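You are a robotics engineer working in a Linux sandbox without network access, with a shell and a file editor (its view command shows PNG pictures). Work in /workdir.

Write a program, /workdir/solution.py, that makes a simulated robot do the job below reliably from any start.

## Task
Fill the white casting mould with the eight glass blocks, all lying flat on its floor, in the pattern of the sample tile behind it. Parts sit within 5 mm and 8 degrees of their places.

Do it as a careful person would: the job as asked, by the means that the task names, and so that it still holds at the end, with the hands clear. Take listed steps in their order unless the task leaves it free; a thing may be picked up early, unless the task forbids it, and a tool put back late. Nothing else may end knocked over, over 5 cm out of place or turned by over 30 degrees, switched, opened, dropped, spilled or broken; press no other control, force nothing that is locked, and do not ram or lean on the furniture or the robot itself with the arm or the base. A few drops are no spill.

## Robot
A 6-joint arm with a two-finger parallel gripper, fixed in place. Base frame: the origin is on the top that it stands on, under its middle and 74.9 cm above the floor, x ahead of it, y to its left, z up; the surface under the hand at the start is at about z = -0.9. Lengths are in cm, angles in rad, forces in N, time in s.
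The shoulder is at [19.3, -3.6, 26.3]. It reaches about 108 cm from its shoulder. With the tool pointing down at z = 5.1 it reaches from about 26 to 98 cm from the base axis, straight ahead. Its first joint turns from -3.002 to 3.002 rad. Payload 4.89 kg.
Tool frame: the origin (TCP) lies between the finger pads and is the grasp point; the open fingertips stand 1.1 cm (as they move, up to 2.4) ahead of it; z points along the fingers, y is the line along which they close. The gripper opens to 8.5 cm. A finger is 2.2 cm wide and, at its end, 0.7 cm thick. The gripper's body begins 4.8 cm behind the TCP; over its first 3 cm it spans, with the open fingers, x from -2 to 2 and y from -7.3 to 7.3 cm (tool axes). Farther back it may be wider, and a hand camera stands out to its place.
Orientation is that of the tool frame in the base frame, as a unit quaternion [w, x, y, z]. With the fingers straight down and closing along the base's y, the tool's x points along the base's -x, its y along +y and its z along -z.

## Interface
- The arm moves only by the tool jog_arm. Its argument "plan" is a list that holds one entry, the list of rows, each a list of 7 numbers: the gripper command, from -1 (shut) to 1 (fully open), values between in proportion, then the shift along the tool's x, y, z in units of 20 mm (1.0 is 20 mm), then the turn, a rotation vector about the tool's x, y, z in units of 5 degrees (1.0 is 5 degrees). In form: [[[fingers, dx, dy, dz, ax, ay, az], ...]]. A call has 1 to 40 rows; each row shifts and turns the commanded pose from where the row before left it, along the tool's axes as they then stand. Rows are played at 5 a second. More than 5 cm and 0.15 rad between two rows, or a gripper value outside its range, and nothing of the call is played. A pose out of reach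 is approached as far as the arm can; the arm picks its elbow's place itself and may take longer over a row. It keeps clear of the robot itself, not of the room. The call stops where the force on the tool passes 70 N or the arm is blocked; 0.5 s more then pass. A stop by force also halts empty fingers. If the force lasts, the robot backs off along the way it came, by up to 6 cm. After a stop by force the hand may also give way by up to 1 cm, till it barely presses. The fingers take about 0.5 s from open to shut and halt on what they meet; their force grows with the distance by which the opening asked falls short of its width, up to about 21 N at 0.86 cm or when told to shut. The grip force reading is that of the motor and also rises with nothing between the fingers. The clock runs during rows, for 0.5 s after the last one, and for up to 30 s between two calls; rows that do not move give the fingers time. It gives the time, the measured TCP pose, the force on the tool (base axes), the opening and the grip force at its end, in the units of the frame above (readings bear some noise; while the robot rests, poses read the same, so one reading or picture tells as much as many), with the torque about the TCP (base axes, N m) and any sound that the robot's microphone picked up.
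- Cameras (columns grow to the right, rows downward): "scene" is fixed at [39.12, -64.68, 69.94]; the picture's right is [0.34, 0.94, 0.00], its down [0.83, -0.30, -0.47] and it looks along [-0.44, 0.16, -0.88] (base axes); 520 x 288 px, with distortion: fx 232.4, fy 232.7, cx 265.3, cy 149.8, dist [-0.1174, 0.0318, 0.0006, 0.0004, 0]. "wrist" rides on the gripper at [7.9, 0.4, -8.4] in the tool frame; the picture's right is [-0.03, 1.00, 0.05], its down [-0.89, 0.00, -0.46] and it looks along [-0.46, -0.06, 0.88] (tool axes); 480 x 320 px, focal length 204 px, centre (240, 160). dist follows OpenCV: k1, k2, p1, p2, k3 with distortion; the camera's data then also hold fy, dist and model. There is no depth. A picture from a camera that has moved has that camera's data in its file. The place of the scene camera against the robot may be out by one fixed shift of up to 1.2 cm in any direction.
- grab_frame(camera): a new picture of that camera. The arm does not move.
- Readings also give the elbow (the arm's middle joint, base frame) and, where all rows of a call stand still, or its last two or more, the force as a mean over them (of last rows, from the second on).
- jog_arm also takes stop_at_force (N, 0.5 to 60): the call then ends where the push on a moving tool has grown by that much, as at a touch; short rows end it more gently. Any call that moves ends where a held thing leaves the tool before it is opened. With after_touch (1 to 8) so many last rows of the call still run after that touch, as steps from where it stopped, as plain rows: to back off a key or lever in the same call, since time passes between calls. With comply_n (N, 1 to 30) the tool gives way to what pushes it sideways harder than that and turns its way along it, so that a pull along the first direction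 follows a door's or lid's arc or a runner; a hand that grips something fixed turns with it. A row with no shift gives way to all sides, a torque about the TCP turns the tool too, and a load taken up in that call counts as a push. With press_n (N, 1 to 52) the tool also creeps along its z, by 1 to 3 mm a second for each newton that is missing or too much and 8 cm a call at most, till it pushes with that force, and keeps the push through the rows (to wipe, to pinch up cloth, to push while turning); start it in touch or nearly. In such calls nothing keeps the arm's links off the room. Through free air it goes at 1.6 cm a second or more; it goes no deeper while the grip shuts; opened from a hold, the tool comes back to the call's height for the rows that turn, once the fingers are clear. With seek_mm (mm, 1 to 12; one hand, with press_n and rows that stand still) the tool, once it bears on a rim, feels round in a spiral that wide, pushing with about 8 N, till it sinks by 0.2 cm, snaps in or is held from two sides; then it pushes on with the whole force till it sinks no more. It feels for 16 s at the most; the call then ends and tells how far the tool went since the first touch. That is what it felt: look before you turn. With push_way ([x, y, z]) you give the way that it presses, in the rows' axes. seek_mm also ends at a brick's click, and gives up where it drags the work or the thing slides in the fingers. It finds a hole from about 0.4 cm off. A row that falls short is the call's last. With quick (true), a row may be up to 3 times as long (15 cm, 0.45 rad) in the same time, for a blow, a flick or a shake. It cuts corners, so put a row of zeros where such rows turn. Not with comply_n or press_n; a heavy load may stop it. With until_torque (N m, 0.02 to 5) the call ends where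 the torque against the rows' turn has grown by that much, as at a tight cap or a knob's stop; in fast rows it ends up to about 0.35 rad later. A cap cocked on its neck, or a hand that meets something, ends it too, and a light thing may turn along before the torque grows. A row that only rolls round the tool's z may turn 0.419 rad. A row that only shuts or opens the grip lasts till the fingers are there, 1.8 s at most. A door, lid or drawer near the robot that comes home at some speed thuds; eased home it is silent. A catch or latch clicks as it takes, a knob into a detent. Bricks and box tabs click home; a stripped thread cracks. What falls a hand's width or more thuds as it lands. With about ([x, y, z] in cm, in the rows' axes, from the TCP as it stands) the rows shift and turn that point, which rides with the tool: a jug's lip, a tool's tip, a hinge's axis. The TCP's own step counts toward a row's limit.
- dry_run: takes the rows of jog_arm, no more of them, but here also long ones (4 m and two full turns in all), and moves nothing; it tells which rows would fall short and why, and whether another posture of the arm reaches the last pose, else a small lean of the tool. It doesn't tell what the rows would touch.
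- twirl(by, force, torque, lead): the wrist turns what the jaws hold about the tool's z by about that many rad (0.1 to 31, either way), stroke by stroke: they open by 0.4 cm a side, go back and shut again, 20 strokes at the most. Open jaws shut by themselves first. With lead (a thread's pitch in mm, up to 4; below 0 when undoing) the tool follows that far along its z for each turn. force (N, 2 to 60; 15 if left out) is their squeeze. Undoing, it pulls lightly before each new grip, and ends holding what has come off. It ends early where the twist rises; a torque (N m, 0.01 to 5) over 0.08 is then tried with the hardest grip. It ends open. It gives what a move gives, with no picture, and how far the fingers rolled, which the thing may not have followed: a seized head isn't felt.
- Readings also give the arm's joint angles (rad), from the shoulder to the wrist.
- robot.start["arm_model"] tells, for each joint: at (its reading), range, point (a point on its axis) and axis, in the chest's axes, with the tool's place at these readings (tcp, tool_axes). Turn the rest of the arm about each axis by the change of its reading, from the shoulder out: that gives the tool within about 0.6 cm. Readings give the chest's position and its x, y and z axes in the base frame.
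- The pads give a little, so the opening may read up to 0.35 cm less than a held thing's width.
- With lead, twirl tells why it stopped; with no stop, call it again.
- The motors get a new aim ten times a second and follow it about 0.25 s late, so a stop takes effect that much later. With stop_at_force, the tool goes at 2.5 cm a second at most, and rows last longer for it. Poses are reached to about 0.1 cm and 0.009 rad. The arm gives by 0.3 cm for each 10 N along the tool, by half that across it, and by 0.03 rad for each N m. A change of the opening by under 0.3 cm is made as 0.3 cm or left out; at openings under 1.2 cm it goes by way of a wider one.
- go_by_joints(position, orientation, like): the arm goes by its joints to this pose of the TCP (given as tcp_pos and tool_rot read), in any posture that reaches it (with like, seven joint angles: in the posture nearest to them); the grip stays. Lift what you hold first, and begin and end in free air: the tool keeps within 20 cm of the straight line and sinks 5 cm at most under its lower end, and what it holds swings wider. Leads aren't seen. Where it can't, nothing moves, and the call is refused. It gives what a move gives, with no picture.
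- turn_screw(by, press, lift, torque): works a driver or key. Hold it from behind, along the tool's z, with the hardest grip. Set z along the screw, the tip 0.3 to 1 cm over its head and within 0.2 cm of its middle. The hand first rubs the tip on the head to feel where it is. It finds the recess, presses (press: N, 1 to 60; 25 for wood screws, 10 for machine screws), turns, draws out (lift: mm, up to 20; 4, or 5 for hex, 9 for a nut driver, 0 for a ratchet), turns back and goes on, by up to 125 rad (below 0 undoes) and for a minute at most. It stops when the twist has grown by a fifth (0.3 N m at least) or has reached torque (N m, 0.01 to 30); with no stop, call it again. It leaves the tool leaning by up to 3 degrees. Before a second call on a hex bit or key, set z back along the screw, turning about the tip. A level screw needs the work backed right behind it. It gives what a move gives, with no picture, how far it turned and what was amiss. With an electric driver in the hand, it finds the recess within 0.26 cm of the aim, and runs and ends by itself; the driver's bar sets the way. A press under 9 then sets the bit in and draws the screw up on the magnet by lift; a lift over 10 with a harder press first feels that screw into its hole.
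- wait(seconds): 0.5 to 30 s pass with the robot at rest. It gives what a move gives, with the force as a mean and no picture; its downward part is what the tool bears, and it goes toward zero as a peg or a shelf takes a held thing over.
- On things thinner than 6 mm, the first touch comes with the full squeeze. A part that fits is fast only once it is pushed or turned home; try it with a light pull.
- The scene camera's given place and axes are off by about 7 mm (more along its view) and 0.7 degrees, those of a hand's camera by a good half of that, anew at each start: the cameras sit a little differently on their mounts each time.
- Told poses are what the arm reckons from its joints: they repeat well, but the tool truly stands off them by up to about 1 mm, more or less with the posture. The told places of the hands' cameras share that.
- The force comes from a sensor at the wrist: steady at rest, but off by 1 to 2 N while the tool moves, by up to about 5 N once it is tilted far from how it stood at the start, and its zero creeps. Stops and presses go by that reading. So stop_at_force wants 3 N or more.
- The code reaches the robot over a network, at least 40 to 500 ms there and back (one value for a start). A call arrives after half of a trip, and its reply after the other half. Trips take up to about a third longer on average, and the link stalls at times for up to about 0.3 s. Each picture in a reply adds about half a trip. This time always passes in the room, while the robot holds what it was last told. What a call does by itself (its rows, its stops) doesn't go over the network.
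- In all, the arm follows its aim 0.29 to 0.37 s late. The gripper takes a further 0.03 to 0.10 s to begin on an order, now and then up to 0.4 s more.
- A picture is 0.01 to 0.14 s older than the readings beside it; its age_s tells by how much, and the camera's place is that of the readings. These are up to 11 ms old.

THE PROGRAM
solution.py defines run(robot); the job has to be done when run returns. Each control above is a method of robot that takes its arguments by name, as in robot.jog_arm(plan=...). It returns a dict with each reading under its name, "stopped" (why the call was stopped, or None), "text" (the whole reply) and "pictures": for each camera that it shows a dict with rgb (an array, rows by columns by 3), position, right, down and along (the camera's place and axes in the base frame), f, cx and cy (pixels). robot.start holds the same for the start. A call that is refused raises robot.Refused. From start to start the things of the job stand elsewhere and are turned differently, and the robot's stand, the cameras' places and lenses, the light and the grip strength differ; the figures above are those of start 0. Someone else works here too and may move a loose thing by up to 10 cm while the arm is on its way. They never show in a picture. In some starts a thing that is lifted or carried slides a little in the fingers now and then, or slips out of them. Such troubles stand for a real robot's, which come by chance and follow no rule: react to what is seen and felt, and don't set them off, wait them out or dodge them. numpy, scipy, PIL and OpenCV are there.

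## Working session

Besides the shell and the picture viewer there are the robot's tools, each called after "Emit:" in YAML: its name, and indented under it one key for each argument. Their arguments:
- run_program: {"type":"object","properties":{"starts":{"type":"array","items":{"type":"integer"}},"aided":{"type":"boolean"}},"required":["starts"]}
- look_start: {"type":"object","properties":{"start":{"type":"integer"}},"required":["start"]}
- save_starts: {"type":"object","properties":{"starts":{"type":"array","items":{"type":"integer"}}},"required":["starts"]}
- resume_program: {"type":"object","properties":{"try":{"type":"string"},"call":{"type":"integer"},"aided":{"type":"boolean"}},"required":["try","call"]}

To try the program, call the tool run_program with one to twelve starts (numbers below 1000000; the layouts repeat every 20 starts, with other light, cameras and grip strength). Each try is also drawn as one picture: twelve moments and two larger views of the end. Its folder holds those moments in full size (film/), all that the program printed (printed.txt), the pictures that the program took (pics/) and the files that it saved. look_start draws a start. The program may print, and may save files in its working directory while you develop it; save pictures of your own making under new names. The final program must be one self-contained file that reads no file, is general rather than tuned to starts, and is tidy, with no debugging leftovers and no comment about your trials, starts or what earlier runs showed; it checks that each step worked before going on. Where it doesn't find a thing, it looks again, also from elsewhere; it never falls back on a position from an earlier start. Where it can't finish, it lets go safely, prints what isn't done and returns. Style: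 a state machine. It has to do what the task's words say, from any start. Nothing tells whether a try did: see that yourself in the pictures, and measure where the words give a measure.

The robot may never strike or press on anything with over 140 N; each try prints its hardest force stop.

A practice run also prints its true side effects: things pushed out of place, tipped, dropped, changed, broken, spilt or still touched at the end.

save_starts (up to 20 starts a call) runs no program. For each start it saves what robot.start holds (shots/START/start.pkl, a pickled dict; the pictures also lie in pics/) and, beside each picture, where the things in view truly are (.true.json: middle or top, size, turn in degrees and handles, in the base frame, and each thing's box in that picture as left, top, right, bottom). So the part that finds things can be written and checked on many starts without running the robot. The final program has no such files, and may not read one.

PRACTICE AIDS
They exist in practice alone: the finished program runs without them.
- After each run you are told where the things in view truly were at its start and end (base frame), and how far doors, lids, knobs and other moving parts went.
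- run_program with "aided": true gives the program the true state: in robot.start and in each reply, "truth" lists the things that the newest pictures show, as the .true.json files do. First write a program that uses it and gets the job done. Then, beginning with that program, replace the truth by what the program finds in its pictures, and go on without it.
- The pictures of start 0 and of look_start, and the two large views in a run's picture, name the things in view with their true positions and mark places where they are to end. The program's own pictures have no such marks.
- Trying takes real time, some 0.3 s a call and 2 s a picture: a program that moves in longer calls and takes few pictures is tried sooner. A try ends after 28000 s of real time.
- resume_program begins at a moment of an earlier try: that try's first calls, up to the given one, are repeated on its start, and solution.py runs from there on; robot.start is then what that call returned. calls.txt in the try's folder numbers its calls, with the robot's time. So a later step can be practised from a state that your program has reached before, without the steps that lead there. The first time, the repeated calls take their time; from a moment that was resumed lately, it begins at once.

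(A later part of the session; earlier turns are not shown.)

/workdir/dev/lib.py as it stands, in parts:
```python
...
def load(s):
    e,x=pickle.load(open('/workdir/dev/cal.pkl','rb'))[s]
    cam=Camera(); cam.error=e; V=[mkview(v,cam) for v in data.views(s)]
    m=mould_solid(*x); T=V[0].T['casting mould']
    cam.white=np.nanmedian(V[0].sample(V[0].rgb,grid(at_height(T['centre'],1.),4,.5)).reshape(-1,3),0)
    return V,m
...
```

Emit:
save_starts:
  starts: [200,201,202,203,204,205,206,207,208,209,210,211]

```text
shots/200: start.pkl, pics/000_scene.true.json, pics/000_wrist.true.json
shots/201: start.pkl, pics/000_scene.true.json, pics/000_wrist.true.json
shots/202: start.pkl, pics/000_scene.true.json, pics/000_wrist.true.json
shots/203: start.pkl, pics/000_scene.true.json, pics/000_wrist.true.json
shots/204: start.pkl, pics/000_scene.true.json, pics/000_wrist.true.json
shots/205: start.pkl, pics/000_scene.true.json, pics/000_wrist.true.json
shots/206: start.pkl, pics/000_scene.true.json, pics/000_wrist.true.json
shots/207: start.pkl, pics/000_scene.true.json, pics/000_wrist.true.json
shots/208: start.pkl, pics/000_scene.true.json, pics/000_wrist.true.json
shots/209: start.pkl, pics/000_scene.true.json, pics/000_wrist.true.json
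shots/210: start.pkl, pics/000_scene.true.json, pics/000_wrist.true.json
shots/211: start.pkl, pics/000_scene.true.json, pics/000_wrist.true.json
```

```bash
cd /workdir && ls runs/027_start210 | head; head -c 1500 runs/027_start210/calls.txt; echo; cut -c1-60 runs/027_start210/calls.txt | tail -3; grep -il -E "thud|left the|slip" runs/027_*/calls.txt
```

```text
calls.txt
film
film.png
pics
printed.txt
solution.py
1 0.2 s dry_run
2 2.4 s jog_arm
3 5.3 s dry_run
4 10.1 s jog_arm
5 10.4 s grab_frame
6 11.5 s grab_frame
7 12.0 s dry_run
8 16.1 s jog_arm
9 16.4 s grab_frame
10 16.9 s dry_run
11 19.3 s jog_arm
12 19.6 s grab_frame
13 20.1 s dry_run
14 22.5 s jog_arm
15 22.8 s grab_frame
16 23.3 s dry_run
17 25.7 s jog_arm
18 26.1 s grab_frame
19 26.7 s dry_run
20 29.1 s jog_arm
21 29.4 s grab_frame
22 30.0 s dry_run
23 32.4 s jog_arm
24 32.8 s grab_frame
25 33.3 s dry_run
26 35.7 s jog_arm
27 36.0 s grab_frame
28 36.5 s dry_run
29 38.9 s jog_arm
30 39.3 s grab_frame
31 40.5 s dry_run
32 47.7 s jog_arm
33 48.1 s grab_frame
34 48.8 s dry_run
35 50.9 s jog_arm
36 51.2 s grab_frame
37 65.1 s dry_run
38 67.5 s jog_arm
39 67.8 s grab_frame
40 68.7 s dry_run
41 72.1 s jog_arm
42 72.4 s grab_frame
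43 73.0 s dry_run
44 75.6 s jog_arm
45 82.5 s jog_arm
46 84.1 s jog_arm
47 86.4 s jog_arm
48 86.7 s dry_run
49 91.1 s jog_arm
50 91.5 s grab_frame
51 92.1 s dry_run
52 95.8 s jog_arm
53 96.1 s grab_frame
54 96.6 s dry_run
55 100.3 s jog_arm
56 100.6 s grab_frame
57 101.2 s dry_run
58 104.8 s jog_arm
59 105.1 s grab_frame
60 105.9 s dry_run
61 110.2 s jog_arm
62 110.6 s grab_frame
63 111.2 s dry_run
64 114.3 s jog_arm
65 119.0 s jog_arm
66 120.7 s jog_arm
67 122.9 s jog_arm
68 123.3 s dry_run
69 127.7 s jog_arm
70 128.1 s grab_frame
71 128.6 s dry_run
72 132.2 s jog_arm
73 132.6 s grab_frame
74 133.1 s dry_run
75 136.8 s jog_arm
76 137.1 s grab_frame
77 137.6 s dry_run
78 141.2 s jog_arm
79 141.6 s grab_fr
473 775.5 s jog_arm
474 776.9 s jog_arm
475 779.2 s jog_arm
```

```bash
cd /workdir && sed -n 886,975p solution.py; echo ......; sed -n 1250,1560p solution.py
```

```text
    along = axes_of(pose)[:, 2]
    wrist = pose[:3] - TOOL_LENGTH * along
    sideways = toward(arm_bearing(wrist) + np.pi / 2)
    knuckle = wrist - WRIST_LINK * unit(np.cross(along, sideways))
    return np.array([wrist, knuckle, knuckle - WRIST_OFFSET * sideways])


def bulk(pose):
    """Middles and radii of balls that enclose the hand behind the fingers, and the wrist with its caps."""
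    balls = HAND_BALLS[HAND_BALLS[:, 2] < -5]
    middles = np.vstack([pose[:3] + balls[:, :3] @ axes_of(pose).T, wrist_points(pose)])
    return middles, np.r_[balls[:, 3] + 0.3, [8.0] * 3]


def overreach(pose):
    return length(wrist_points(pose)[2] - SHOULDER) - (UPPER_ARM + FOREARM - 1.2)


def roll(pose):
    return abs(arm_bearing(wrist_points(pose)[0]) - pose[3])


def in_reach(pose):
    return overreach(pose) < 0 and length((wrist_points(pose)[0] - SHOULDER)[:2]) > 29 and roll(pose) < ROLL_LIMIT


def steps_along(waypoints, stride, swing=0.14):
    """Poses along straight legs, the first one left out."""
    poses = []
    for a, b in zip(waypoints, waypoints[1:]):
        count = int(np.ceil(max(length(b[:3] - a[:3]) / stride, length(b[3:] - a[3:]) / swing) - 1e-6))
        poses.extend(np.linspace(a, b, count + 1)[1:])
    return poses


def bare_table(view, tint, low_things):
    """Pixels that surely show the table or the low things on it: one wide, smooth area of the table's tint."""
    smooth = np.log(cv2.GaussianBlur(view.rgb, (0, 0), 1.0) + 12)
    slope = length(np.concatenate(np.gradient(smooth, axis=(0, 1)), -1))
    shade = (smooth - tint).mean(2)
    leeway = max(0.08, 0.73 * np.std(tint - np.log(view.camera.white + 12)))
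    tinted = (length(smooth - tint - shade[..., None]) < leeway) & (shade > -1.0) & (shade < 0.55)
    plain = tinted & (slope < max(0.025, 3 * np.median(np.r_[0, slope[tinted]])))
    plain |= view.mask([thing.grown(0.7) for thing in low_things], 3)
    core = ndimage.binary_erosion(plain & ~view.mask(view.hand, 6), iterations=4, border_value=1)
    return ndimage.binary_dilation(largest_part(core), iterations=4)


class Room:
    """The space over the table that tall things may take up: all that the views did not see through."""

    def __init__(self, views, centre, low_things, tile):
        self.ground = ground = grid(centre, ROOM_RADIUS, 1.0)
        shown = np.array([view.sample(np.log(cv2.blur(view.rgb, (3, 3)) + 12), ground) for view in views])
        tint = np.nanmedian(shown[:, length(ground - centre) < 25].reshape(-1, 3), 0)
        board = replace(tile, outline=(SQUARE * [1.4, 1.6] - [0, 0.1]) * tile.side)
        bare = [np.where(view.mask([board], 2), np.nan, bare_table(view, tint, low_things)) for view in views]
        votes = np.array([[view.sample(mask, ground + z * UP) for z in range(ROOM_HEIGHT)]
                          for view, mask in zip(views, bare)])
        seen_through = (votes > 0.9).sum(0) >= np.maximum(2, 0.45 * np.isfinite(votes).sum(0))
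        heights = ndimage.grey_closing((~np.logical_or.accumulate(seen_through)).sum(0), 3).astype(float)
        for thing in low_things:
            normals, offsets = side_lines(thing.footprint())
            heights[(ground[..., :2] @ normals.T - offsets).max(-1) < 3] = 0
        heights = ndimage.grey_opening(heights, 3)
        heights = np.where(length(ground[..., :2]) < STAND_RADIUS, np.minimum(heights, STAND_HEIGHT), heights)
        ahead = np.cross(UP, tile.rot[:, 0])
        along, across = (ground - tile.pos) @ ahead, (ground - tile.pos) @ tile.rot[:, 0]
        easel = (np.abs(across) < 0.72 * tile.side) & (np.abs(along) < 0.68 * tile.side)
        slope = np.minimum(tile.pos[2] + along * np.tan(tile.tilt), tile.top + 1) - centre[2]
        heights = np.where(np.hypot(along, across) < tile.side, np.minimum(heights, slope.max()), heights)
        heights[easel] = np.maximum(slope, 0)[easel]
        self.distance = ndimage.distance_transform_edt(np.arange(ROOM_HEIGHT + 12)[:, None, None] >= heights) - 0.5

    def free(self, points):
        """How far each point is from the nearest thing."""
        cells = np.moveaxis((points - self.ground[0, 0])[..., ::-1], -1, 0)
        return ndimage.map_coordinates(self.distance, cells, order=1, mode="nearest")

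    def clearance(self, pose, loaded):
        """The room round the hand and the wrist. Want of it counts double for the wrist, which feels nothing."""
        balls = np.vstack([LOAD_BALLS, HAND_BALLS]) if loaded else HAND_BALLS
        hand = (self.free(pose[:3] + balls[:, :3] @ axes_of(pose).T) - balls[:, 3]).min()
        joints = wrist_points(pose)
        forearm = joints[2] + 10 * unit(SHOULDER + 10 * UP - joints[2])
        wrist = self.free(np.vstack([joints, (joints[1:] + joints[:-1]) / 2, forearm])).min() - WRIST_RADIUS
        return min(hand, wrist, 2 * wrist)


# ---------------------------------------------------------------- moving
......
    return [grip for grip in found if hand_is_clear(grip.pose, obstacles)]


def walls_touched(home, mould):
    """Which wall the block borders along the mould's x and y: -1, 1 or 0 for none."""
    outline = home.footprint()
    return (outline.max(0) > 0.38 * mould.side).astype(int) - (outline.min(0) < -0.38 * mould.side)


def filling_order(homes, mould):
    """Blocks that have a wall beside one finger go first, while there is still room for the other.

    Of these, the corner blocks come last: they slide in like wedges.
    """
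    def rank(colour):
        walls = walls_touched(homes[colour], mould)
        return abs(walls @ homes[colour].rot[:2, 1]) < 0.5, np.abs(walls).sum(), -homes[colour].pos[1].round()
    return sorted(homes, key=rank)


def against_walls(home, mould):
    """The block moved out against its walls, which leaves the most room for the others."""
    play = MOULD_INSIDE * mould.side / 2 + WALL_PUSH - np.abs(home.footprint()).max(0)
    return home.moved(at_height(walls_touched(home, mould) * play, 0))


def way_in(home, neighbours, mould):
    """Where near its home a block can be lowered with the most room round it, in the mould's frame."""
    outline = home.footprint()
    inner = MOULD_INSIDE * mould.side / 2
    snug = (against_walls(home, mould).pos - home.pos)[:2]
    shifts = grid(np.zeros(3), 0.8, 0.025).reshape(-1, 3)[:, :2]
    room = inner - np.abs(outline + shifts[:, None]).max((1, 2))
    for neighbour in neighbours:
        normals, offsets = side_lines(hull((neighbour.footprint()[:, None] - outline).reshape(-1, 2)))
        room = np.minimum(room, (shifts @ normals.T - offsets).max(1))
    best = (np.minimum(room, 0.3) - 0.03 * length(shifts - snug)).argmax()
    return home.moved(at_height(shifts[best], 0))


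# ---------------------------------------------------------------- the job

class Job:
    """The state machine. Each state is a method that returns the next state, or None at the end."""

    def __init__(self, robot):
        self.robot = robot
        self.arm = Arm(robot)
        self.leads = []         # places where the mould may be
        self.mould = None
        self.tile = None
        self.pattern = None
        self.overviews = []     # views from high up, which show where there is room
        self.homes = {}         # colour: the block where it belongs, in the mould's frame
        self.seated = {}        # colour: the block as it was seen at home, in the mould's frame
        self.down = {}          # colour: whether the block was felt to be down on the mould's floor
        self.loose = {}         # colour: the block where it was last seen elsewhere
        self.colour = None      # the block that is being worked on
        self.grip = None
        self.misses = 0         # grasps that have failed in a row
        self.used_spots = []
        self.visits = Counter()

    def run(self):
        state = self.look_about
        while state is not None:
            self.visits[state.__name__, self.colour] += 1
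            try:
                state = state() if self.tries(state) < 40 else self.withdraw()
            except Slipped:
                state = self.lost
            except Exception as trouble:    # such as a refused call: the hand must still let go safely
                print(f"Can't go on with {state.__name__}: {trouble!r}")
                self.arm.aim = self.arm.pose
                state = None if state == self.withdraw else self.withdraw
        missing = [colour for colour in COLOURS if not self.down.get(colour)]
        print("Not done; not in place: " + ", ".join(missing) if missing else "All eight blocks lie in the mould.")

    def tries(self, state):
        """How often a state has been entered for the present block."""
        return self.visits[state.__name__, self.colour]

    # ---- what is where

    @property
    def table(self):
        return self.mould.bottom

    def in_room(self, solid):
        return solid.carried(self.mould.pos, self.mould.rot)

    def blocks(self, but=None):
        placed = {colour: self.in_room(block) for colour, block in self.seated.items()}
        return [block for colour, block in {**placed, **self.loose}.items() if colour != but]

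    def obstacles(self, but=None):
        return self.blocks(but) + mould_parts(self.mould)

    def lies_flat(self, block):
        return block.tilt < 0.01 and block.bottom < self.table + 0.2

    def strays(self):
        """The loose blocks that lie on or in the mould, the highest first."""
        inside = self.mould.grown(-0.8).footprint()
        return sorted((colour for colour, block in self.loose.items() if gap(block.footprint(), inside) < 0),
                      key=lambda colour: -self.loose[colour].top)

    def note(self, colour, block):
        """Keep where a block was seen: as seated if it lies flat at home, or else as loose."""
        self.seated.pop(colour, None)
        if block is not None:
            home, local = self.homes[colour], block.relative(self.mould.pos, self.mould.rot)
            self.loose[colour] = block
            if self.down.get(colour, True) and length(local.pos - home.pos) < 0.46 \
                    and length(turn_vector(local.rot @ home.rot.T)) < 0.12:
                self.seated[colour] = local.laid_on(home.bottom)
                del self.loose[colour]
        if self.down.get(colour) and colour not in self.seated:
            del self.down[colour]

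    def slot(self):
        """Where to lower the block, and where to slide it to, in the mould's frame."""
        home = self.homes[self.colour]
        neighbours = [block for colour, block in self.seated.items() if colour != self.colour]
        entry = way_in(home, neighbours, self.mould)
        return entry, entry if len(neighbours) == len(self.homes) - 1 else against_walls(home, self.mould)

    def face_mould(self, mould, yaw):
        """Take the mould's frame in the quarter turn nearest to a yaw."""
        self.mould = replace(mould, rot=turn((yaw + wrap(mould.yaw - yaw, np.pi / 2)) * UP))

    # ---- going and looking

    def travel(self, goal):
        """Go to a pose, passing over the mould and the blocks."""
        return self.arm.travel(goal, max(thing.top for thing in self.obstacles()) + 1.2)

    def look_from(self, poses):
        views = [self.arm.look() for pose in poses if self.travel(pose)]
        if self.arm.load is not None:
            for view in views:
                view.hand.append(self.arm.load.carried(*self.arm.tool_in(view)))
        return views

    def look_round(self, centre, radii):
        """Views that look inward from a circle, in the order of the wrist's roll from its nearer end."""
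        count = len(radii)
        headings = arm_bearing(centre) + (np.arange(count) + 0.5 - count / 2) * 2 * np.pi / (count + 0.4)
        poses = [pointing(centre - radius * toward(heading), heading) for heading, radius in zip(headings, radii)]
        poses = [pose for pose in poses if self.arm.clearance(pose) > 1]
        return self.look_from(poses if self.arm.aim[3] < headings.mean() else poses[::-1])

    def look_at(self, point, height):
        """Views of a point from three sides, from as little over a height as there is room for."""
        for rise, back, swing in product((0, 6, 12, 21), (0, 7, 14, 21), (0, 0.8, -0.8, 1.6, -1.6, 2.4, -2.4, 3.1)):
            heading = self.arm.aim[3] + swing
            above = at_height(point, self.table + height + rise)
            poses = [pointing(above + turn(heading * UP) @ (ahead - back, across, 0), heading)
                     for ahead, across in ((1.5, -5.5), (-4, 0), (1.5, 5.5))]
            if back < rise + 3 and all(in_reach(pose) and self.arm.clearance(pose) > 1.5 for pose in poses):
                views = self.look_from(poses)
                if len(views) >= 2:
                    return views
        return []

    def track_mould(self, views):
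        """Bring the mould's pose up to date. Gives how far it has moved, or None if the views don't show it."""
        if not views:
            return None
        before = self.mould
        mould, support = fit_mould(views, before, blockers=self.blocks())
        if support < 0.85:
            spots = spot_moulds(views[len(views) // 2], at_height(before.pos, before.top), 14, [before.side])
            mould, support = best_of([(mould, support), *(fit_mould(views, spot) for spot in spots[:2])])
        if support < 0.7:
            return None
        self.face_mould(mould, before.yaw)
        return apart(self.mould, before)

    def locate(self, views, colour, near, radius, tumbled=False):
        """Note where a block lies, flat on the table or also anyhow. Gives how well it shows, 0 for not at all."""
        home, others = self.homes[colour], self.obstacles(but=colour)
        finds = [(None, 1.2)]
        if tumbled and self.down.get(colour, True):
            block, score = confirm_block(views, colour, self.in_room(self.seated.get(colour, home)), others, flat=True)
            finds.append((block, score + 0.22 * (score > 1.15)))
        if not tumbled and colour in self.loose and self.lies_flat(self.loose[colour]):
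            block, score = confirm_block(views, colour, self.loose[colour], others, flat=True)
            finds.append((block, 0.0 if is_round(views, block, others) else score))
        if best_of(finds)[1] < 1.7:
            finds += [find_block(views, colour, home, at_height(near, self.table), radius, others, flat)
                      for flat in (True, False)[:1 + tumbled]]
        block, score = best_of(finds)
        self.note(colour, block)
        return 0.0 if block is None else score

    def copy_pattern(self, eye):
        """Look at the tile from a place. True if it showed squarely enough to read its pattern and colours."""
        for view in self.look_from([self.arm.looking(eye, self.tile.pos)]):
            tile, support = fit_tile(view, self.tile)
            if support > 0.45:
                self.tile = tile
            aside = np.abs((view.eye - tile.pos) @ tile.rot[:, :2]).max() / tile.side
            if support > 0.93 and aside < 0.55 + 0.05 * self.tries(self.read_sample):
                pattern = read_pattern(view, tile)
                if pattern is not None:
                    self.pattern = pattern
                    learn_colours(view)
                    return True
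        return False

    # ---- states: getting to know the scene

    def look_about(self):
        """Look for the mould: in the first pictures, and then from one place after another round the robot."""
        arm, tries = self.arm, self.tries(self.look_about)
        if tries > len(LOOKOUTS) + 1:
            return self.withdraw
        if tries == 1:
            views = [View(self.robot.start["pictures"]["scene"], Camera()), arm.view_of(self.robot.start)]
            arm.climb()
        else:
            heading = LOOKOUTS[tries - 2]
            arm.travel(pointing(at_height(46 * toward(heading), CRUISE), heading), ROOM_HEIGHT)
            views = [arm.look()]
        self.leads = mould_leads(views)[:3]
        return self.find_mould

    def find_mould(self):
        """See from above whether the mould is at the next place where it seemed to be."""
        if not self.leads:
            return self.look_about
        arm, place = self.arm, self.leads.pop(0)
        for heading in (arm.aim[3], bearing(place)):
            if not arm.travel(pointing(at_height(place, CRUISE) + 2 * toward(heading), heading), ROOM_HEIGHT):
                continue
            view = arm.look()
            for rough in spot_moulds(view, at_height(place, 2.0), 14, MOULD_SIDES)[:2]:
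                mould, support = fit_mould([view], rough, (4, 2.5, 2), resize=1.0)
                if support > 0.8 and is_hollow(view, mould):
                    self.mould = mould
                    arm.camera.white = np.nanmedian(view.sample(view.rgb, grid(mould.pos, 4, 0.5)), (0, 1))
                    return self.survey
        return self.find_mould

    def survey(self):
        """Look at the table from all round, and fit the mould and the camera's mount to these views."""
        self.overviews = [self.arm.look(), *self.look_round(at_height(self.mould.pos, CRUISE), [16] * 8)]
        if len(self.overviews) >= 4:
            mould, support = calibrate(self.overviews, self.mould, rim_known=False)
            if support > 0.85:
                self.mould = mould
                return self.read_sample
        self.arm.camera.error = np.zeros(6)
        return self.find_mould

    def read_sample(self):
        """Look at the tile from high up in front of it, each time from a little elsewhere."""
        tries = self.tries(self.read_sample)
        self.tile = self.tile or guess_tile(self.overviews, self.mould)
        if tries > 12:
            return self.withdraw
        if self.tile is None:
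            return self.find_mould
        above = CRUISE + 3.5 - self.tile.pos[2]
        across, back = ((0, 0.9), (0, 1.1), (0, 1.05), (3, 1.0), (-3, 1.2))[tries % 5]
        if not self.copy_pattern(self.tile.pos + turn(self.tile.yaw * UP) @ (across, -back * above, above)):
            return self.read_sample
        behind = unit(at_height(self.tile.pos - self.mould.pos, 0)) + toward(self.tile.yaw + np.pi / 2)
        self.face_mould(self.mould, bearing(behind) - np.pi / 2)
        return self.take_stock

    def take_stock(self):
        """Find the blocks, and the room that the other things leave for the arm."""
        self.homes = block_homes(self.pattern, self.mould)
        for colour in self.homes:
            self.locate(self.overviews, colour, self.mould.pos, 45)
        low_things = [self.mould, *self.blocks()]
        self.arm.room = Room(self.overviews, at_height(self.mould.pos, self.table), low_things, self.tile)
        return self.study_sample

    def study_sample(self):
        """Read the pattern once more, from as near as there is room for."""
        for distance in (21, 24, 27, 30):
            eye = self.tile.pos + self.tile.rot @ (0, 2, distance)
            if self.arm.clearance(self.arm.looking(eye, self.tile.pos)) > 1.5 and self.copy_pattern(eye):
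                break
        return self.measure_mould

    def measure_mould(self):
        """Touch the mould's floor for its height, then fit the mould and the camera's mount from close by."""
        if self.tries(self.measure_mould) > 4:
            return self.withdraw
        arm = self.arm
        views = self.look_round(self.mould.pos + 20 * UP, [-2])
        if self.track_mould(views) is None:
            return self.measure_mould
        floor = self.mould.top - MOULD_DEPTH * self.mould.side
        rise = (self.touch(at_height(self.mould.pos, floor), 1.6) - floor) * UP
        arm.rise(5)
        arm.grip(FULL_OPENING)
        views += self.look_round(self.mould.pos + 9 * UP, [-3, -5, -5, -3])
        if np.isnan(rise[2]) or len(views) < 4:
            return self.measure_mould
        before = arm.camera.error
        arm.camera.error = before + np.r_[rise @ views[0].told_axes, 0, 0, 0]
        mould, support = calibrate(views, self.mould.moved(rise), rim_known=True)
        if min(support, fit_mould(views[:1], mould, ())[1]) < 0.9:
            arm.camera.error = before
            return self.measure_mould
        self.mould = mould
```

```bash
cd /workdir && sed -n 1560,1860p solution.py
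```

```text
        self.mould = mould
        self.homes = block_homes(self.pattern, mould)
        for colour, block in self.loose.items():
            self.loose[colour] = replace(self.homes[colour], pos=block.pos, rot=block.rot).laid_on(self.table)
        return self.choose

    # ---- states: one block after another

    def choose(self):
        """Take the first block that still needs work: strays first, and then in the order of filling."""
        for self.colour in self.strays() or filling_order(self.homes, self.mould):
            if self.colour not in self.seated:
                if self.tries(self.approach) < 20 and self.tries(self.scan) < 5:
                    return self.approach if self.colour in self.loose else self.scan
            elif self.colour not in self.down:
                return self.gauge
            elif len(self.seated) < len(self.homes) and self.tries(self.nudge) < 2:
                if apart(self.seated[self.colour], self.slot()[1]) > 0.4:
                    return self.nudge
        return self.withdraw

    def hemmed_in(self):
        """Whether blocks in the mould leave no room for a finger beside this one."""
        home = self.homes[self.colour]
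        middle, _, width = pinches(home)["sides"]
        corner = [1.1, width / 2 + 1.2, 1]
        fingers = box(middle - corner, middle + corner).carried(home.pos, home.rot)
        return any(gap(fingers.footprint(), self.homes[colour].footprint()) < -0.2 for colour in self.seated)

    def slides_home(self, block):
        """Whether the block lies just off its place, or on the mould's floor with a clear way to it."""
        home = self.in_room(self.homes[self.colour])
        way = hull(np.vstack([block.footprint(), home.footprint()]))
        aligned = apart(replace(block, pos=at_height(home.pos, block.pos[2])), home) < 0.6
        clear = all(gap(way, other.footprint()) > -0.5 for other in self.blocks(but=self.colour))
        return apart(block, home) < 1.8 or (aligned and clear)

    def grips_on(self, block):
        """The grips that the arm can take on the block, the best first."""
        home = self.in_room(self.homes[self.colour])
        depth = (0.33 if self.hemmed_in() else 0.44) * block.height if self.lies_flat(block) else None
        easiest = min(self.arm.strain(pointing(home.pos + 2.4 * UP, home.yaw + half)) for half in (0, np.pi))
        choices = []
        for grip in grips(block, depth, [table_solid(self.table), *self.obstacles(but=self.colour)]):
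            onward = self.arm.strain(placing(grip.held, home)) - easiest if grip.exact else REGRIP_COST
            cost = grip.cost + self.arm.strain(grip.pose) + min(REGRIP_COST, onward)
            choices.append(replace(grip, exact=onward < REGRIP_COST, cost=cost))
        return sorted((grip for grip in choices if np.isfinite(grip.cost)), key=lambda grip: grip.cost)

    def approach(self):
        """Stand over the block, ready to grip it, and see that it is still there."""
        arm, block = self.arm, self.loose[self.colour]
        if self.tries(self.nudge) < 3 + self.tries(self.insert) and self.slides_home(block):
            return self.nudge
        choices = self.grips_on(block)
        for grip in (choices[2 * max(self.misses - 1, 0):] + choices)[:24]:
            above = shifted(grip.pose, -3.5 * axes_of(grip.pose)[:, 2])
            above[2] = max(above[2], block.top + 1.0 - fingertip(0) * axes_of(above)[2, 2])
            arm.fingers = opening_command(grip.opening + 1.5)
            if not self.travel(above) or not arm.passable([grip.pose]):
                continue
            view = arm.look()
            if not self.lies_flat(block) or self.tries(self.search) > self.tries(self.grasp) + 2:
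                self.grip = grip
                still_there = likeness([view], self.colour, block, self.obstacles(but=self.colour)) > 0.4
                return self.grasp if still_there else self.search
            if self.locate([view], self.colour, block.pos, 12) < (1.2 if self.tries(self.search) else 1.55):
                return self.search
            seen = self.loose[self.colour]
            if apart(seen, block) > 0.5:
                return self.choose
            self.grip = replace(grip, pose=placing(block.relative(grip.pose[:3], axes_of(grip.pose)), seen))
            return self.grasp
        return self.search

    def grasp(self):
        """Shut the fingers on the block, and check by their opening that they hold it as planned."""
        arm, grip = self.arm, self.grip
        self.down.pop(self.colour, None)
        arm.fingers = opening_command(grip.opening)
        above = shifted(grip.pose, -3.0 * axes_of(grip.pose)[:, 2])
        arm.move(above)
        if arm.feel(grip.pose, stride=0.3):
            arm.grip(0)
            if abs(arm.opening - grip.width) < (0.3 if grip.exact else 1.2):
                block, arm.load, self.misses = self.loose.pop(self.colour), grip.held, 0
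                if not grip.exact:
                    return self.set_aside
                view = arm.look()
                tool = arm.tool_in(view)
                block = replace(block, rot=tool[1] @ grip.held.rot)
                arm.load = fit_block([view], block, [0.1, 0.1, 0, 0, 0, 0], (5, 3, 2), ())[0].relative(*tool)
                return self.carry
            arm.grip(grip.opening)
        arm.move(above)
        self.misses += 1
        return self.search

    def carry(self):
        """Bring the block over its place, and see how it and the mould lie now."""
        arm = self.arm
        entry, _ = self.slot()
        if self.strays() or not self.travel(placing(arm.load, self.in_room(entry).moved((entry.height + 1.2) * UP))):
            return self.set_aside
        view = arm.look()
        tool = arm.tool_in(view)
        block = arm.load.carried(*tool)
        seen, support = max((fit_block([view], block.moved(-slide * UP), [0, 0, 0.3, 0, 0, 0], (5, 3, 2), ())
                             for slide in (0, 0.4)), key=lambda fit: fit[1] + 0.1 * fit[0].top)
        if abs(arm.opening - self.grip.width) > 0.3 or support < 0.6 - 0.1 * self.tries(self.carry):
            return self.set_aside
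        if seen.top < block.top - 0.18:
            arm.load = seen.relative(*tool)
        view.hand.append(seen)
        moved = self.track_mould([view])
        return self.insert if moved is not None and moved < 0.5 else self.inspect

    def finger_room(self, pose, spare):
        """How far the fingers would stay from everything at a pose, even when opened wider by some."""
        pads = pad_points(self.arm.opening, self.arm.opening + spare)
        return room_round(pose[:3] + pads @ axes_of(pose).T, self.obstacles())

    def insert(self):
        """Lower the block by touch as far as the fingers may go, slide it against its walls and let go."""
        arm = self.arm
        entry, snug = self.slot()
        attempt = (self.tries(self.insert) - 1) % len(SIDESTEPS)
        entry = entry.moved(at_height(SIDESTEPS[attempt], 0))
        down, home = (placing(arm.load, self.in_room(block)) for block in (entry, snug))
        lift = next(z for z in np.arange(0.06, 20, 0.02) if self.finger_room(shifted(home, z * UP), 1.0) > 0.14)
        down, home = shifted(down, lift * UP), shifted(home, lift * UP)
        down = next(pose for pose in np.linspace(down, home, 11) if self.finger_room(pose, 0.0) > 0.08)
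        above = np.r_[down[:2], arm.aim[2], down[3:]]
        arm.move(above)
        arm.feel(down, force=4)
        if arm.pose[2] > down[2] + 0.42:
            arm.move(above)
            return self.set_aside if attempt == len(SIDESTEPS) - 1 else self.carry
        arm.feel(np.r_[home[:2], max(home[2], arm.aim[2]), home[3:]], force=8, stride=0.15)
        arm.load = None
        arm.grip(arm.opening + 1.0)
        self.seated[self.colour] = snug
        arm.rise(4, stride=1.5)
        return self.inspect

    def inspect(self):
        """Look into the mould, and see that each block that was put there lies flat at home."""
        if self.arm.load is None:
            self.arm.fingers = 1.0
        views = self.look_at(self.mould.pos, 11)
        moved = self.track_mould(views)
        if moved is None and self.track_mould(self.look_at(self.mould.pos, CRUISE)) is None:
            return self.withdraw
        if moved is None or moved > 3:
            return self.inspect
        if self.arm.load is not None:
            return self.carry
        for colour, block in list(self.seated.items()):
            block = self.in_room(block)
            if all(gap(block.footprint(), stray.footprint()) > -0.5 for stray in self.loose.values()):
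                self.locate(views, colour, block.pos, 8, tumbled=True)
        return self.choose

    def touch(self, point, depth):
        """Lower the shut fingers onto a point, or up to a depth below it. Gives the height of the touch, if any."""
        arm = self.arm
        poses = {swing: pointing(point + fingertip(0) * UP, arm.aim[3] + swing) for swing in np.arange(-3, 3.5, 0.5)}
        pose = poses[min(poses, key=lambda swing: abs(swing) + arm.strain(poses[swing]))]
        arm.fingers = -1.0
        if not self.travel(shifted(pose, 2.2 * UP)) or arm.feel(shifted(pose, -depth * UP), force=3.5, stride=0.12):
            return np.nan
        return arm.pose[2] - fingertip(0)

    def gauge(self):
        """Feel the block's top, which tells whether it is down on the mould's floor."""
        block = self.in_room(self.seated[self.colour])
        top = self.touch(at_height(block.pos, block.top), 0.7)
        self.arm.rise(2)
        self.down[self.colour] = abs(top - block.top) < 0.25
        if self.down[self.colour]:
            return self.choose
        self.loose[self.colour] = self.in_room(self.seated.pop(self.colour))
        return self.search

    # ---- states: putting things right

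    def lost(self):
        """The block has slipped out: it lies somewhere under the hand."""
        arm = self.arm
        self.loose[self.colour] = arm.load_at(arm.aim)
        arm.load = None
        arm.rise(3)
        return self.search

    def search(self):
        """Look closely round the block's last place, for it and for the blocks that may have moved with it."""
        self.arm.fingers = 1.0
        near = self.loose[self.colour].pos
        views = self.look_at(near, 13)
        if length(near - self.mould.pos) < 14:
            self.track_mould(views)
        if not views or not self.locate(views, self.colour, near, 12, tumbled=True):
            return self.scan
        for colour, block in list(self.loose.items()):
            if colour != self.colour and length(block.pos - near) < 16:
                self.locate(views, colour, block.pos, 8, tumbled=not self.lies_flat(block))
        block = self.loose.get(self.colour)
        if block is not None and not self.lies_flat(block) and length((block.pos - near)[:2]) > 4:
            return self.search
        return self.inspect if length(near - self.mould.pos) < 14 or self.tries(self.set_aside) else self.choose

    def scan(self):
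        """Look over the whole table for a block that isn't where it was."""
        self.arm.fingers = 1.0
        self.loose.pop(self.colour, None)
        views = self.look_round(at_height(self.mould.pos, CRUISE), [20 - 4 * self.tries(self.scan)] * 8)
        if self.track_mould(views) is None:
            return self.choose
        if not self.locate(views, self.colour, self.mould.pos, 50, tumbled=True) or self.colour in self.seated:
            return self.choose
        return self.search if self.tries(self.scan) < 3 else self.approach

    def nudge(self):
        """Slide a block that lies just off its place, or has caught on an edge there, home under the fingertips."""
        arm = self.arm
        block = self.loose.get(self.colour) or self.in_room(self.seated.pop(self.colour))
        entry, snug = self.slot()
        goal = self.in_room(snug if self.down.pop(self.colour, block.tilt < 0.01) else entry)
        self.loose[self.colour] = block
        if np.isfinite(self.touch(block.face().mean(0), 0.9)):
            slide = at_height(goal.pos - block.pos + 0.4 * block.rot[:, 2], 0)
            arm.drag(arm.aim + np.r_[slide, wrap(goal.yaw - block.yaw), 0, 0])
        arm.rise(3)
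        return self.search

    def free_spots(self):
        """Patches of the table where a block is easy to get at, the best first."""
        room = self.arm.room
        spots = room.ground[::2, ::2].reshape(-1, 3)
        space = np.minimum(room_round(spots[:, None] + UP, [self.mould, *self.blocks()]), room.free(spots))
        cost = (3 * np.maximum(8 - space, 0) + 2 * np.maximum(14 - room.free(spots + 10 * UP), 0)
                + np.maximum(np.abs(length((spots - SHOULDER)[:, :2]) - 62) - 16, 0)
                + 8 * np.maximum(np.abs(bearing(spots.T)) - 1.3, 0)
                + 0.1 * length(spots - self.arm.aim[:3]) + 0.2 * length(spots - self.mould.pos))
        cost[space < 5] = np.inf
        for spot in self.used_spots[len(self.used_spots) - self.tries(self.set_aside) + 1:]:
            cost += 3 * (length(spots - spot) < 6)
        for _ in range(8):
            if np.isfinite(cost.min()):
                spot = spots[cost.argmin()]
                cost[length(spots - spot) < 5] = np.inf
                yield at_height(spot, self.table)

    def aside_poses(self, lean):
        """Poses that lay the held block on a free patch of the table, each with a cost for being awkward."""
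        arm = self.arm
        for (rank, spot), swing in product(enumerate(self.free_spots()), np.arange(8) * np.pi / 4):
            laid = arm.load_at(np.r_[0, 0, 0, arm.aim[3] + swing, lean])
            pose = placing(arm.load, laid.moved(spot - at_height(laid.pos, laid.bottom)))
            if hand_is_clear(pose, [table_solid(self.table), *self.obstacles()]):
                yield 0.7 * rank + 0.3 * abs(pose[3] - arm.aim[3]) + arm.strain(pose), pose

    def set_aside(self):
        """Lay the held block on the table, the right way up and so that it can be gripped afresh."""
        arm = self.arm
        lean, tilt = best_lean(arm.load)

        def onward(pose):
            return min((grip.cost for grip in self.grips_on(arm.load_at(pose).laid_on(self.table))), default=50)

        for pose in cheapest_first(self.aside_poses(lean), onward):
            laid = arm.load_at(pose).laid_on(self.table) if tilt < 0.1 else arm.load_at(pose)
            if self.travel(shifted(pose, 3 * UP)):
                arm.feel(shifted(pose, -0.3 * UP), force=4)
                arm.load = None
                arm.grip(arm.opening + 2.0)
                drawn_back = shifted(arm.aim, -3 * axes_of(pose)[:, 2])
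                arm.move(drawn_back, shifted(drawn_back, 3 * UP))
                self.loose[self.colour] = laid
                self.used_spots.append(laid.pos)
                troubled = self.tries(self.search) or self.tries(self.carry) or not self.lies_flat(laid)
                return self.search if troubled else self.choose
        return self.withdraw

    def withdraw(self):
        """Set down whatever is still held, and take the hand clear."""
        arm = self.arm
        if arm.load is not None:
            arm.load = None
            arm.feel(shifted(arm.aim, (self.table - arm.aim[2]) * UP), force=4, stride=0.4)
            arm.grip(arm.opening + 1.0)
        arm.rise(np.clip(CRUISE - arm.aim[2], 0, 15))
        return None


def run(robot):
    Job(robot).run()
```

```bash
cd /workdir && cat > dev/measure.py <<'EOF'
import json,sys,glob
import numpy as np
P=np.array([(2.4,1.9),(5.8,1.9),(9.7,1.9),(3.5,6),(8.3,6),(2.2,10.1),(6,10.1),(9.8,10.1)])
for line in open(sys.argv[1]):
    v=line.split(); s=v[0]; a=np.array(v[1:],float).reshape(9,4); m,b=a[0],a[1:]
    size=None
    for f in glob.glob(f'/workdir/shots/{s}/pics/*.true.json'):
        d=json.load(open(f)); d=d if isinstance(d,list) else d.get('things',d)
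        for t in d:
            if t['name']=='casting mould': size=t['size']
    k=size[0]/15.2
    y=m[3]+90*round((b[6,3]-m[3])/90); r=np.radians(y); R=np.array([[np.cos(r),-np.sin(r)],[np.sin(r),np.cos(r)]])
    e=np.linalg.norm((b[:,:2]-m[:2])@R-(P-6)*k,axis=1)
    print(s,'size',size[0],'err %.2f cm'%e.max(),'yaw %d'%np.abs(b[:,3]-y).max(),'z over mould middle',np.unique(np.round(b[:,2]-m[2],1)))
EOF
cat > dev/end_027.txt <<'EOF'
200 18.4 -53.6 0.2 -114 16.5 -49.1 1.4 -114 14.9 -51.8 1.4 -114 13.3 -55.3 1.4 -114 19.6 -51.4 1.4 -115 17.4 -55.7 1.4 -115 23.5 -51.9 1.4 -115 22.0 -55.2 1.4 -114 20.5 -58.6 1.4 -114
201 39.8 -50.4 1.1 48 34.1 -51.0 2.4 -43 36.8 -53.4 2.4 -42 39.8 -56.2 2.4 -42 37.9 -48.5 2.4 -42 41.5 -52.0 2.4 -42 39.8 -44.5 2.4 -42 42.7 -47.2 2.4 -42 45.7 -49.9 2.4 -42
202 48.5 -35.9 0.2 -72 43.6 -33.8 1.4 -72 44.6 -36.9 1.4 -72 45.8 -40.5 1.4 -72 47.7 -33.6 1.4 -72 49.1 -37.9 1.4 -71 51.1 -31.1 1.4 -72 52.3 -34.7 1.4 -72 53.4 -38.2 1.4 -72
203 67.7 -18.4 0.9 -28 61.9 -20.5 2.3 -28 65.4 -22.4 2.3 -28 69.2 -24.4 2.3 -28 65.1 -17.1 2.3 -28 69.8 -19.4 2.3 -29 66.0 -12.3 2.3 -28 69.8 -14.3 2.3 -28 73.6 -16.3 2.3 -28
204 32.6 -58.8 0.3 -80 28.0 -56.0 1.5 -81 28.6 -59.3 1.5 -80 29.2 -63.1 1.5 -80 32.2 -56.3 1.5 -80 33.0 -60.9 1.5 -81 36.0 -54.4 1.5 -81 36.6 -58.1 1.5 -80 37.3 -61.9 1.5 -80
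205 22.9 -54.9 0.2 -99 19.3 -50.6 1.5 -99 18.7 -54.1 1.5 -99 18.1 -58.0 1.5 -99 23.2 -52.6 1.5 -100 22.6 -57.2 1.5 -98 27.6 -51.7 1.5 -99 26.9 -55.6 1.5 -99 26.4 -59.4 1.5 -99
206 25.7 -63.8 0.8 -93 21.5 -59.7 2.1 -93 21.3 -63.6 2.1 -93 21.0 -67.5 2.1 -93 25.9 -61.1 2.1 -93 25.6 -66.2 2.1 -93 30.3 -60.0 2.1 -93 30.1 -64.1 2.1 -94 29.9 -68.2 2.1 -93
207 21.8 -58.3 0.2 -96 18.2 -54.4 1.4 -96 17.9 -57.8 1.4 -96 17.5 -61.5 1.4 -96 22.1 -55.9 1.4 -96 21.6 -60.4 1.4 -96 26.1 -55.1 1.4 -96 25.7 -58.6 1.4 -96 25.3 -62.4 1.4 -96
208 39.1 -50.8 1.1 -77 34.2 -48.1 2.4 -77 35.0 -51.6 2.4 -77 35.8 -55.4 2.4 -77 38.5 -48.2 2.4 -76 39.7 -53.0 2.4 -77 42.4 -45.9 2.4 -77 43.3 -49.8 2.4 -77 44.2 -53.6 2.4 -77
209 34.1 -58.6 1.2 -97 30.1 -54.0 2.6 -97 29.6 -57.7 2.6 -98 29.1 -62.1 2.6 -98 34.5 -55.9 2.6 -97 33.8 -61.1 2.6 -98 39.2 -55.0 2.6 -97 38.6 -59.2 2.6 -97 38.1 -63.4 2.6 -98
210 52.8 -37.7 0.2 -62 47.7 -36.5 1.4 -62 49.2 -39.4 1.4 -62 50.9 -42.7 1.4 -62 51.7 -35.7 1.4 -62 53.8 -39.7 1.4 -62 54.5 -32.7 1.4 -62 56.2 -35.9 1.4 -62 57.9 -38.9 1.4 -62
211 23.5 -64.5 1.0 -102 20.3 -60.1 2.2 -102 19.5 -63.5 2.2 -102 18.8 -67.1 2.2 -102 24.1 -62.0 2.2 -102 23.1 -66.6 2.2 -102 28.2 -61.7 2.2 -102 27.4 -65.3 2.2 -102 26.6 -69.0 2.2 -102
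EOF
python dev/measure.py dev/end_027.txt; ls runs/027_start210/pics | head -8; ls runs/027_start210/pics | wc -l; cat runs/027_start210/pics/$(ls runs/027_start210/pics | grep json | sed -n 5p)
```

```text
200 size 14.1 err 0.27 cm yaw 1 z over mould middle [1.2]
201 size 15.3 err 0.30 cm yaw 1 z over mould middle [1.3]
202 size 14.2 err 0.25 cm yaw 1 z over mould middle [1.2]
203 size 16.4 err 0.31 cm yaw 1 z over mould middle [1.4]
204 size 14.5 err 0.30 cm yaw 1 z over mould middle [1.2]
205 size 15.0 err 0.26 cm yaw 1 z over mould middle [1.3]
206 size 15.8 err 0.28 cm yaw 1 z over mould middle [1.3]
207 size 14.1 err 0.25 cm yaw 0 z over mould middle [1.2]
208 size 15.8 err 0.14 cm yaw 1 z over mould middle [1.3]
209 size 16.2 err 0.29 cm yaw 1 z over mould middle [1.4]
210 size 14.0 err 0.27 cm yaw 0 z over mould middle [1.2]
211 size 14.3 err 0.31 cm yaw 0 z over mould middle [1.2]
000_scene.json
000_scene.png
000_wrist.json
000_wrist.png
006_wrist.json
006_wrist.png
008_wrist.json
008_wrist.png
218
{"position": [69.25, -57.84, 39.87], "right": [-0.9474, -0.3178, 0.0381], "down": [-0.2778, 0.8758, 0.3947], "along": [-0.1588, 0.3634, -0.918], "f": 203.0, "cx": 240.0, "cy": 160.0, "age_s": 0.049}
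```

View /workdir/runs/027_start210/film.png

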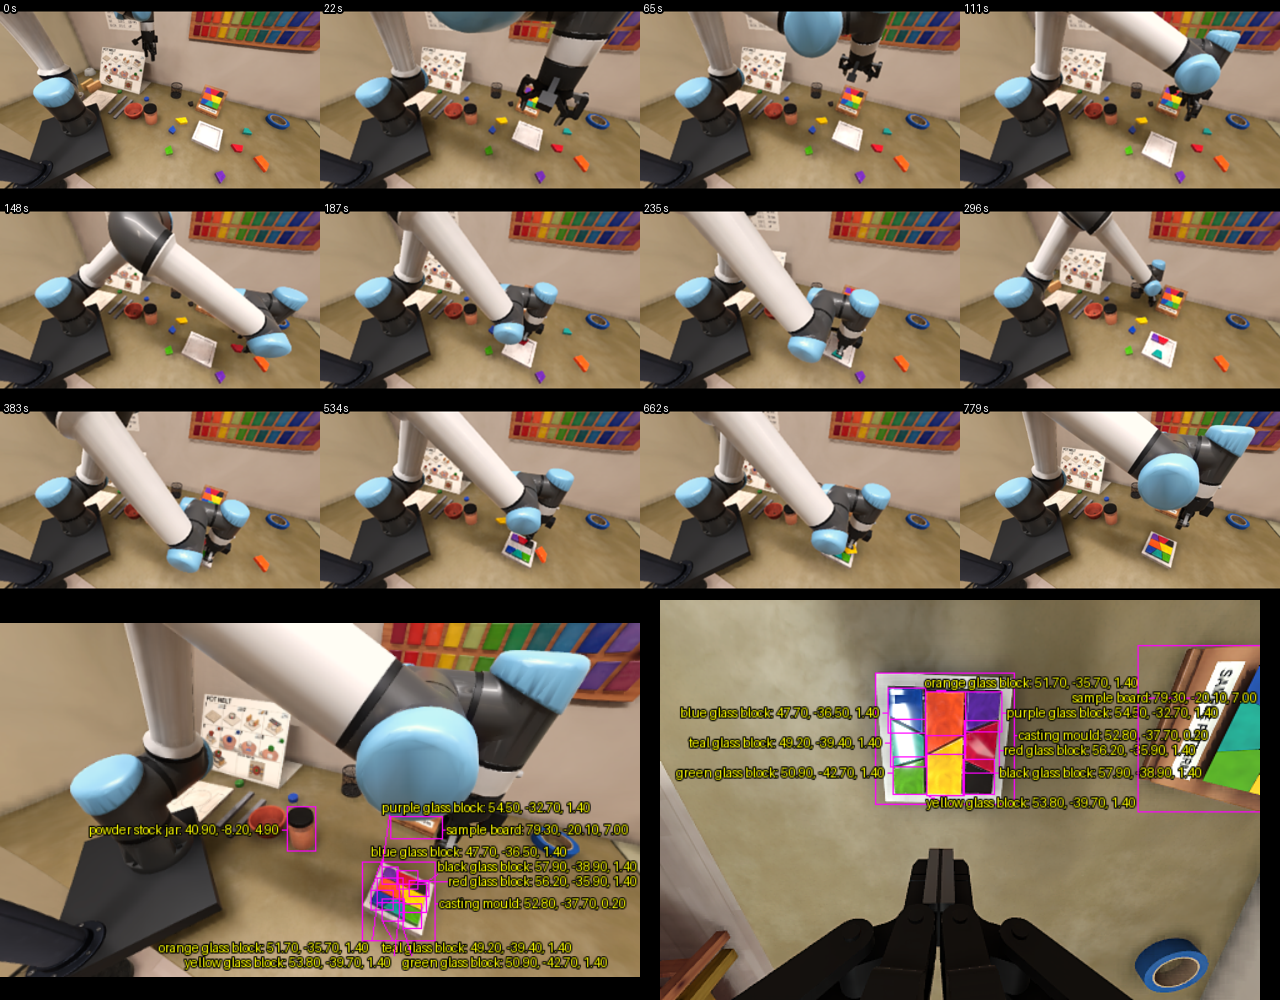

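```bash
cd /workdir && cat > dev/sheet_run.py <<'EOF'
import sys,glob,json,os,cv2,numpy as np
d,lo,hi,out=sys.argv[1],int(sys.argv[2]),int(sys.argv[3]),sys.argv[4]
fs=sorted(glob.glob(d+'/pics/*_wrist.png'))[lo:hi]
T=[]
for f in fs:
    im=cv2.resize(cv2.imread(f),(240,160),interpolation=cv2.INTER_AREA)
    cv2.putText(im,os.path.basename(f)[:3],(2,14),0,0.5,(255,255,255),1); T.append(im)
while len(T)%7: T.append(T[0]*0)
cv2.imwrite(out,np.vstack([np.hstack(T[i:i+7]) for i in range(0,len(T),7)]))
EOF
python - <<'EOF'
import glob,json,os,re
for d in sorted(glob.glob('/workdir/runs/027_*')):
    seq=''.join({'dry_run':'','jog_arm':'j','grab_frame':'G'}[l.split()[-1]] for l in open(d+'/calls.txt'))
    print(d[-3:],seq.count('G'),' '.join(str(len(x)) for x in seq.split('G')[17:]).replace(' ',''))
EOF
python dev/sheet_run.py runs/027_start210 58 107 /tmp/s210.png
```

```text
200 69 11316114316114316114831611431611431611431611433111114
201 67 111316114316114316114316114316114316114316114316114
202 68 1131611431611431611431611431611483161143161148316114
203 66 13161143161143161143161143161143161148316114316114
204 68 1131611483161143161143161143161143161148316114316114
205 67 113161143161143161143161143161148316114316114316114
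206 79 131611418316114831611483161143161148331111151111148316114316114
207 68 1131611483161143161143161143161143161148316114316114
208 67 131611431611431611431611431611483161148316114316114
209 69 11316114831611431611483161143161148316114316114316114
210 107 1151111316114316114316114831611431611483161143311111111181111113161148331111118111111316114
211 80 1131611431611483161143311181111113161143161143161148316114316114
```

View /tmp/s210.png

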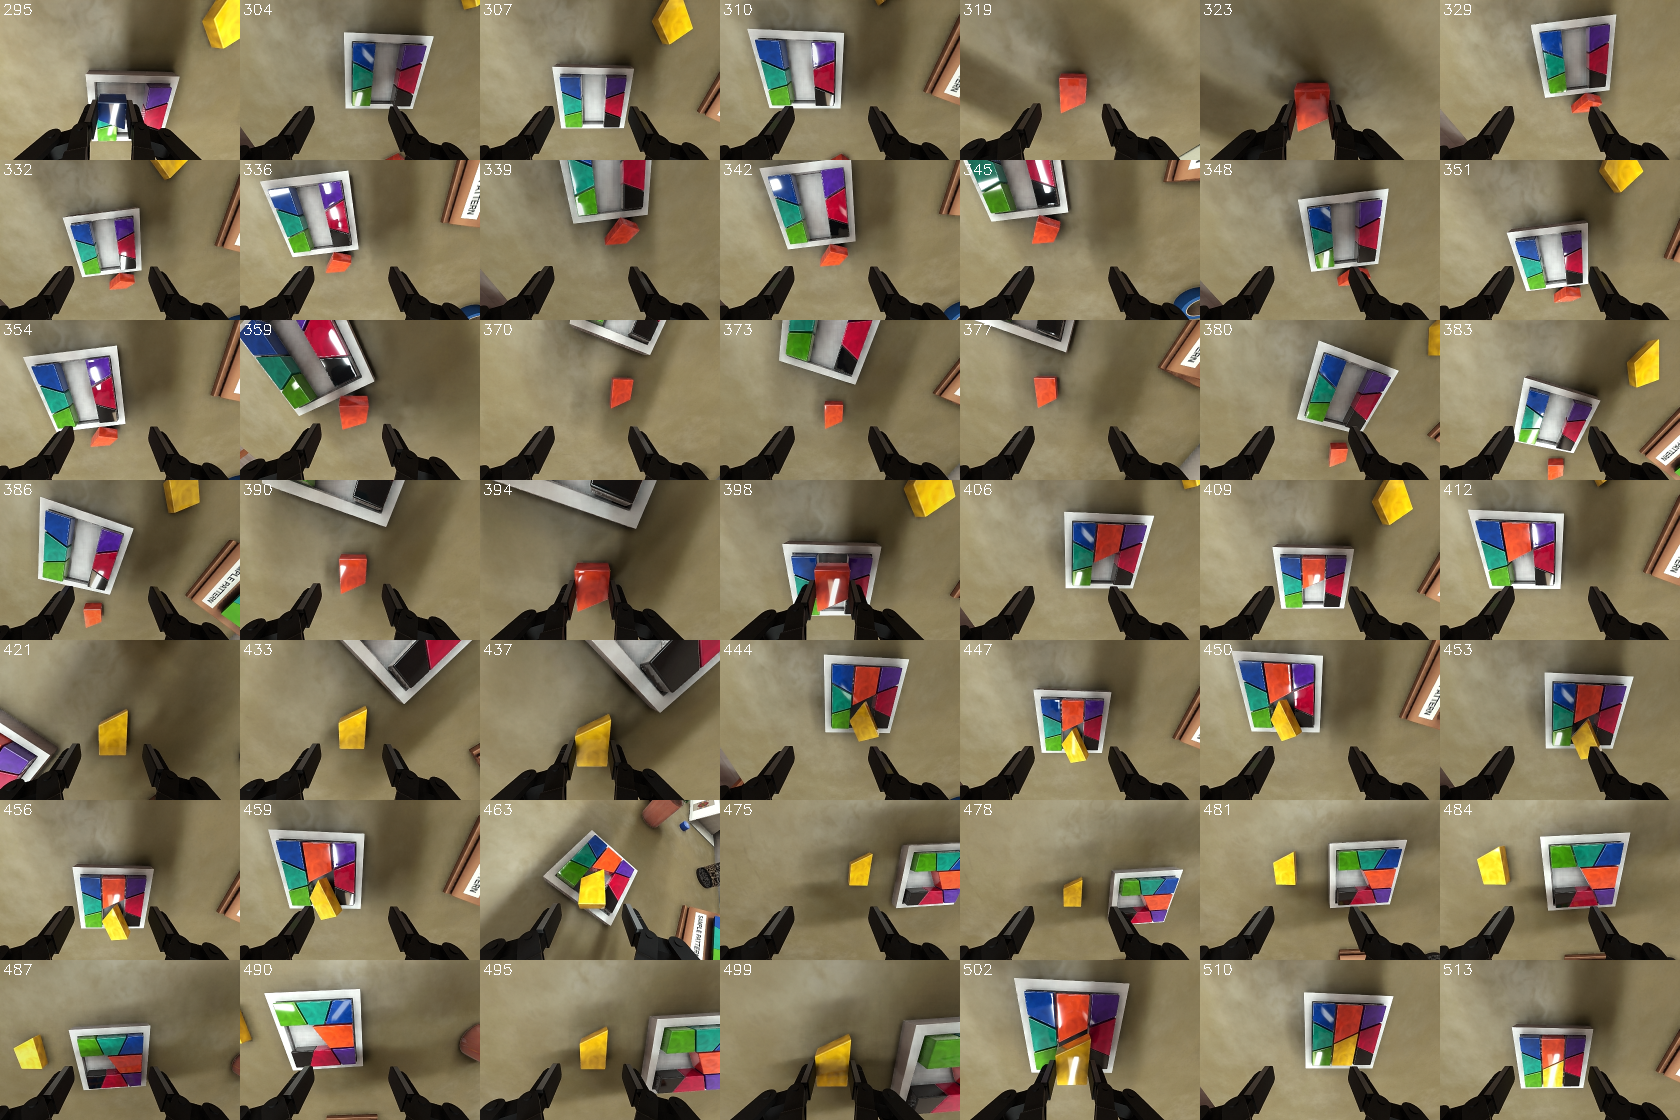

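```bash
cd /workdir && python dev/sheet_run.py runs/027_start200 62 69 /tmp/a.png && python dev/sheet_run.py runs/027_start206 53 67 /tmp/b.png && python dev/sheet_run.py runs/027_start211 42 56 /tmp/c.png && python -c "
import cv2,numpy as np
cv2.imwrite('/tmp/abc.png',np.vstack([cv2.imread(f'/tmp/{n}.png') for n in 'abc']))"; cat dev/build.sh; head -40 dev/sab.py; cp solution.py /tmp/final_027.py; md5sum solution.py
```

```text
#!/bin/bash
cd /workdir; cat src/*.py dev/rec.py $1 > solution.py; python -c "import solution"; wc -l solution.py

# ======== development only: drops made on purpose, to exercise the recovery
_CAP[0] = 1300
_J = []
_init = Job.__init__
def _new_init(self, robot):
    _init(self, robot); _J[:] = [self, np.random.default_rng(int(robot.start['pictures']['wrist']['rgb'].sum()) % 100000)]
    self.to_drop = set(_J[1].choice(COLOURS, 4, replace=False))
Job.__init__ = _new_init
_play = Arm.play
def _new_play(self, poses, **o):
    import sys
    job, rng = _J; f = sys._getframe(); names = []
    while f: names.append(f.f_code.co_name); f = f.f_back
    if self.load is not None and 'carry' in names and job.colour in job.to_drop:
        job.to_drop.discard(job.colour)
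        k = rng.choice([i for i, p in enumerate(poses[:-1]) if length((p[:3] - job.mould.pos)[:2]) < 11])
        end = shifted(poses[k], np.r_[rng.normal(size=2) * .7, rng.choice([0.5, 0.5, 4])])
        _play(self, poses[:k + 1] + [end])
        self.reading = self.robot.jog_arm(plan=[[[opening_command(self.opening + 1)] + [0] * 6] * 3 + [[-1, 0, 0, -.2, 0, 0, 0]] * 4])
        self.aim = self.pose
        LOG('  SABOTAGE', job.colour)
        raise Slipped
    return _play(self, poses, **o)
Arm.play = _new_play
129715607bb294b653acc7cb13d54755  solution.py
```

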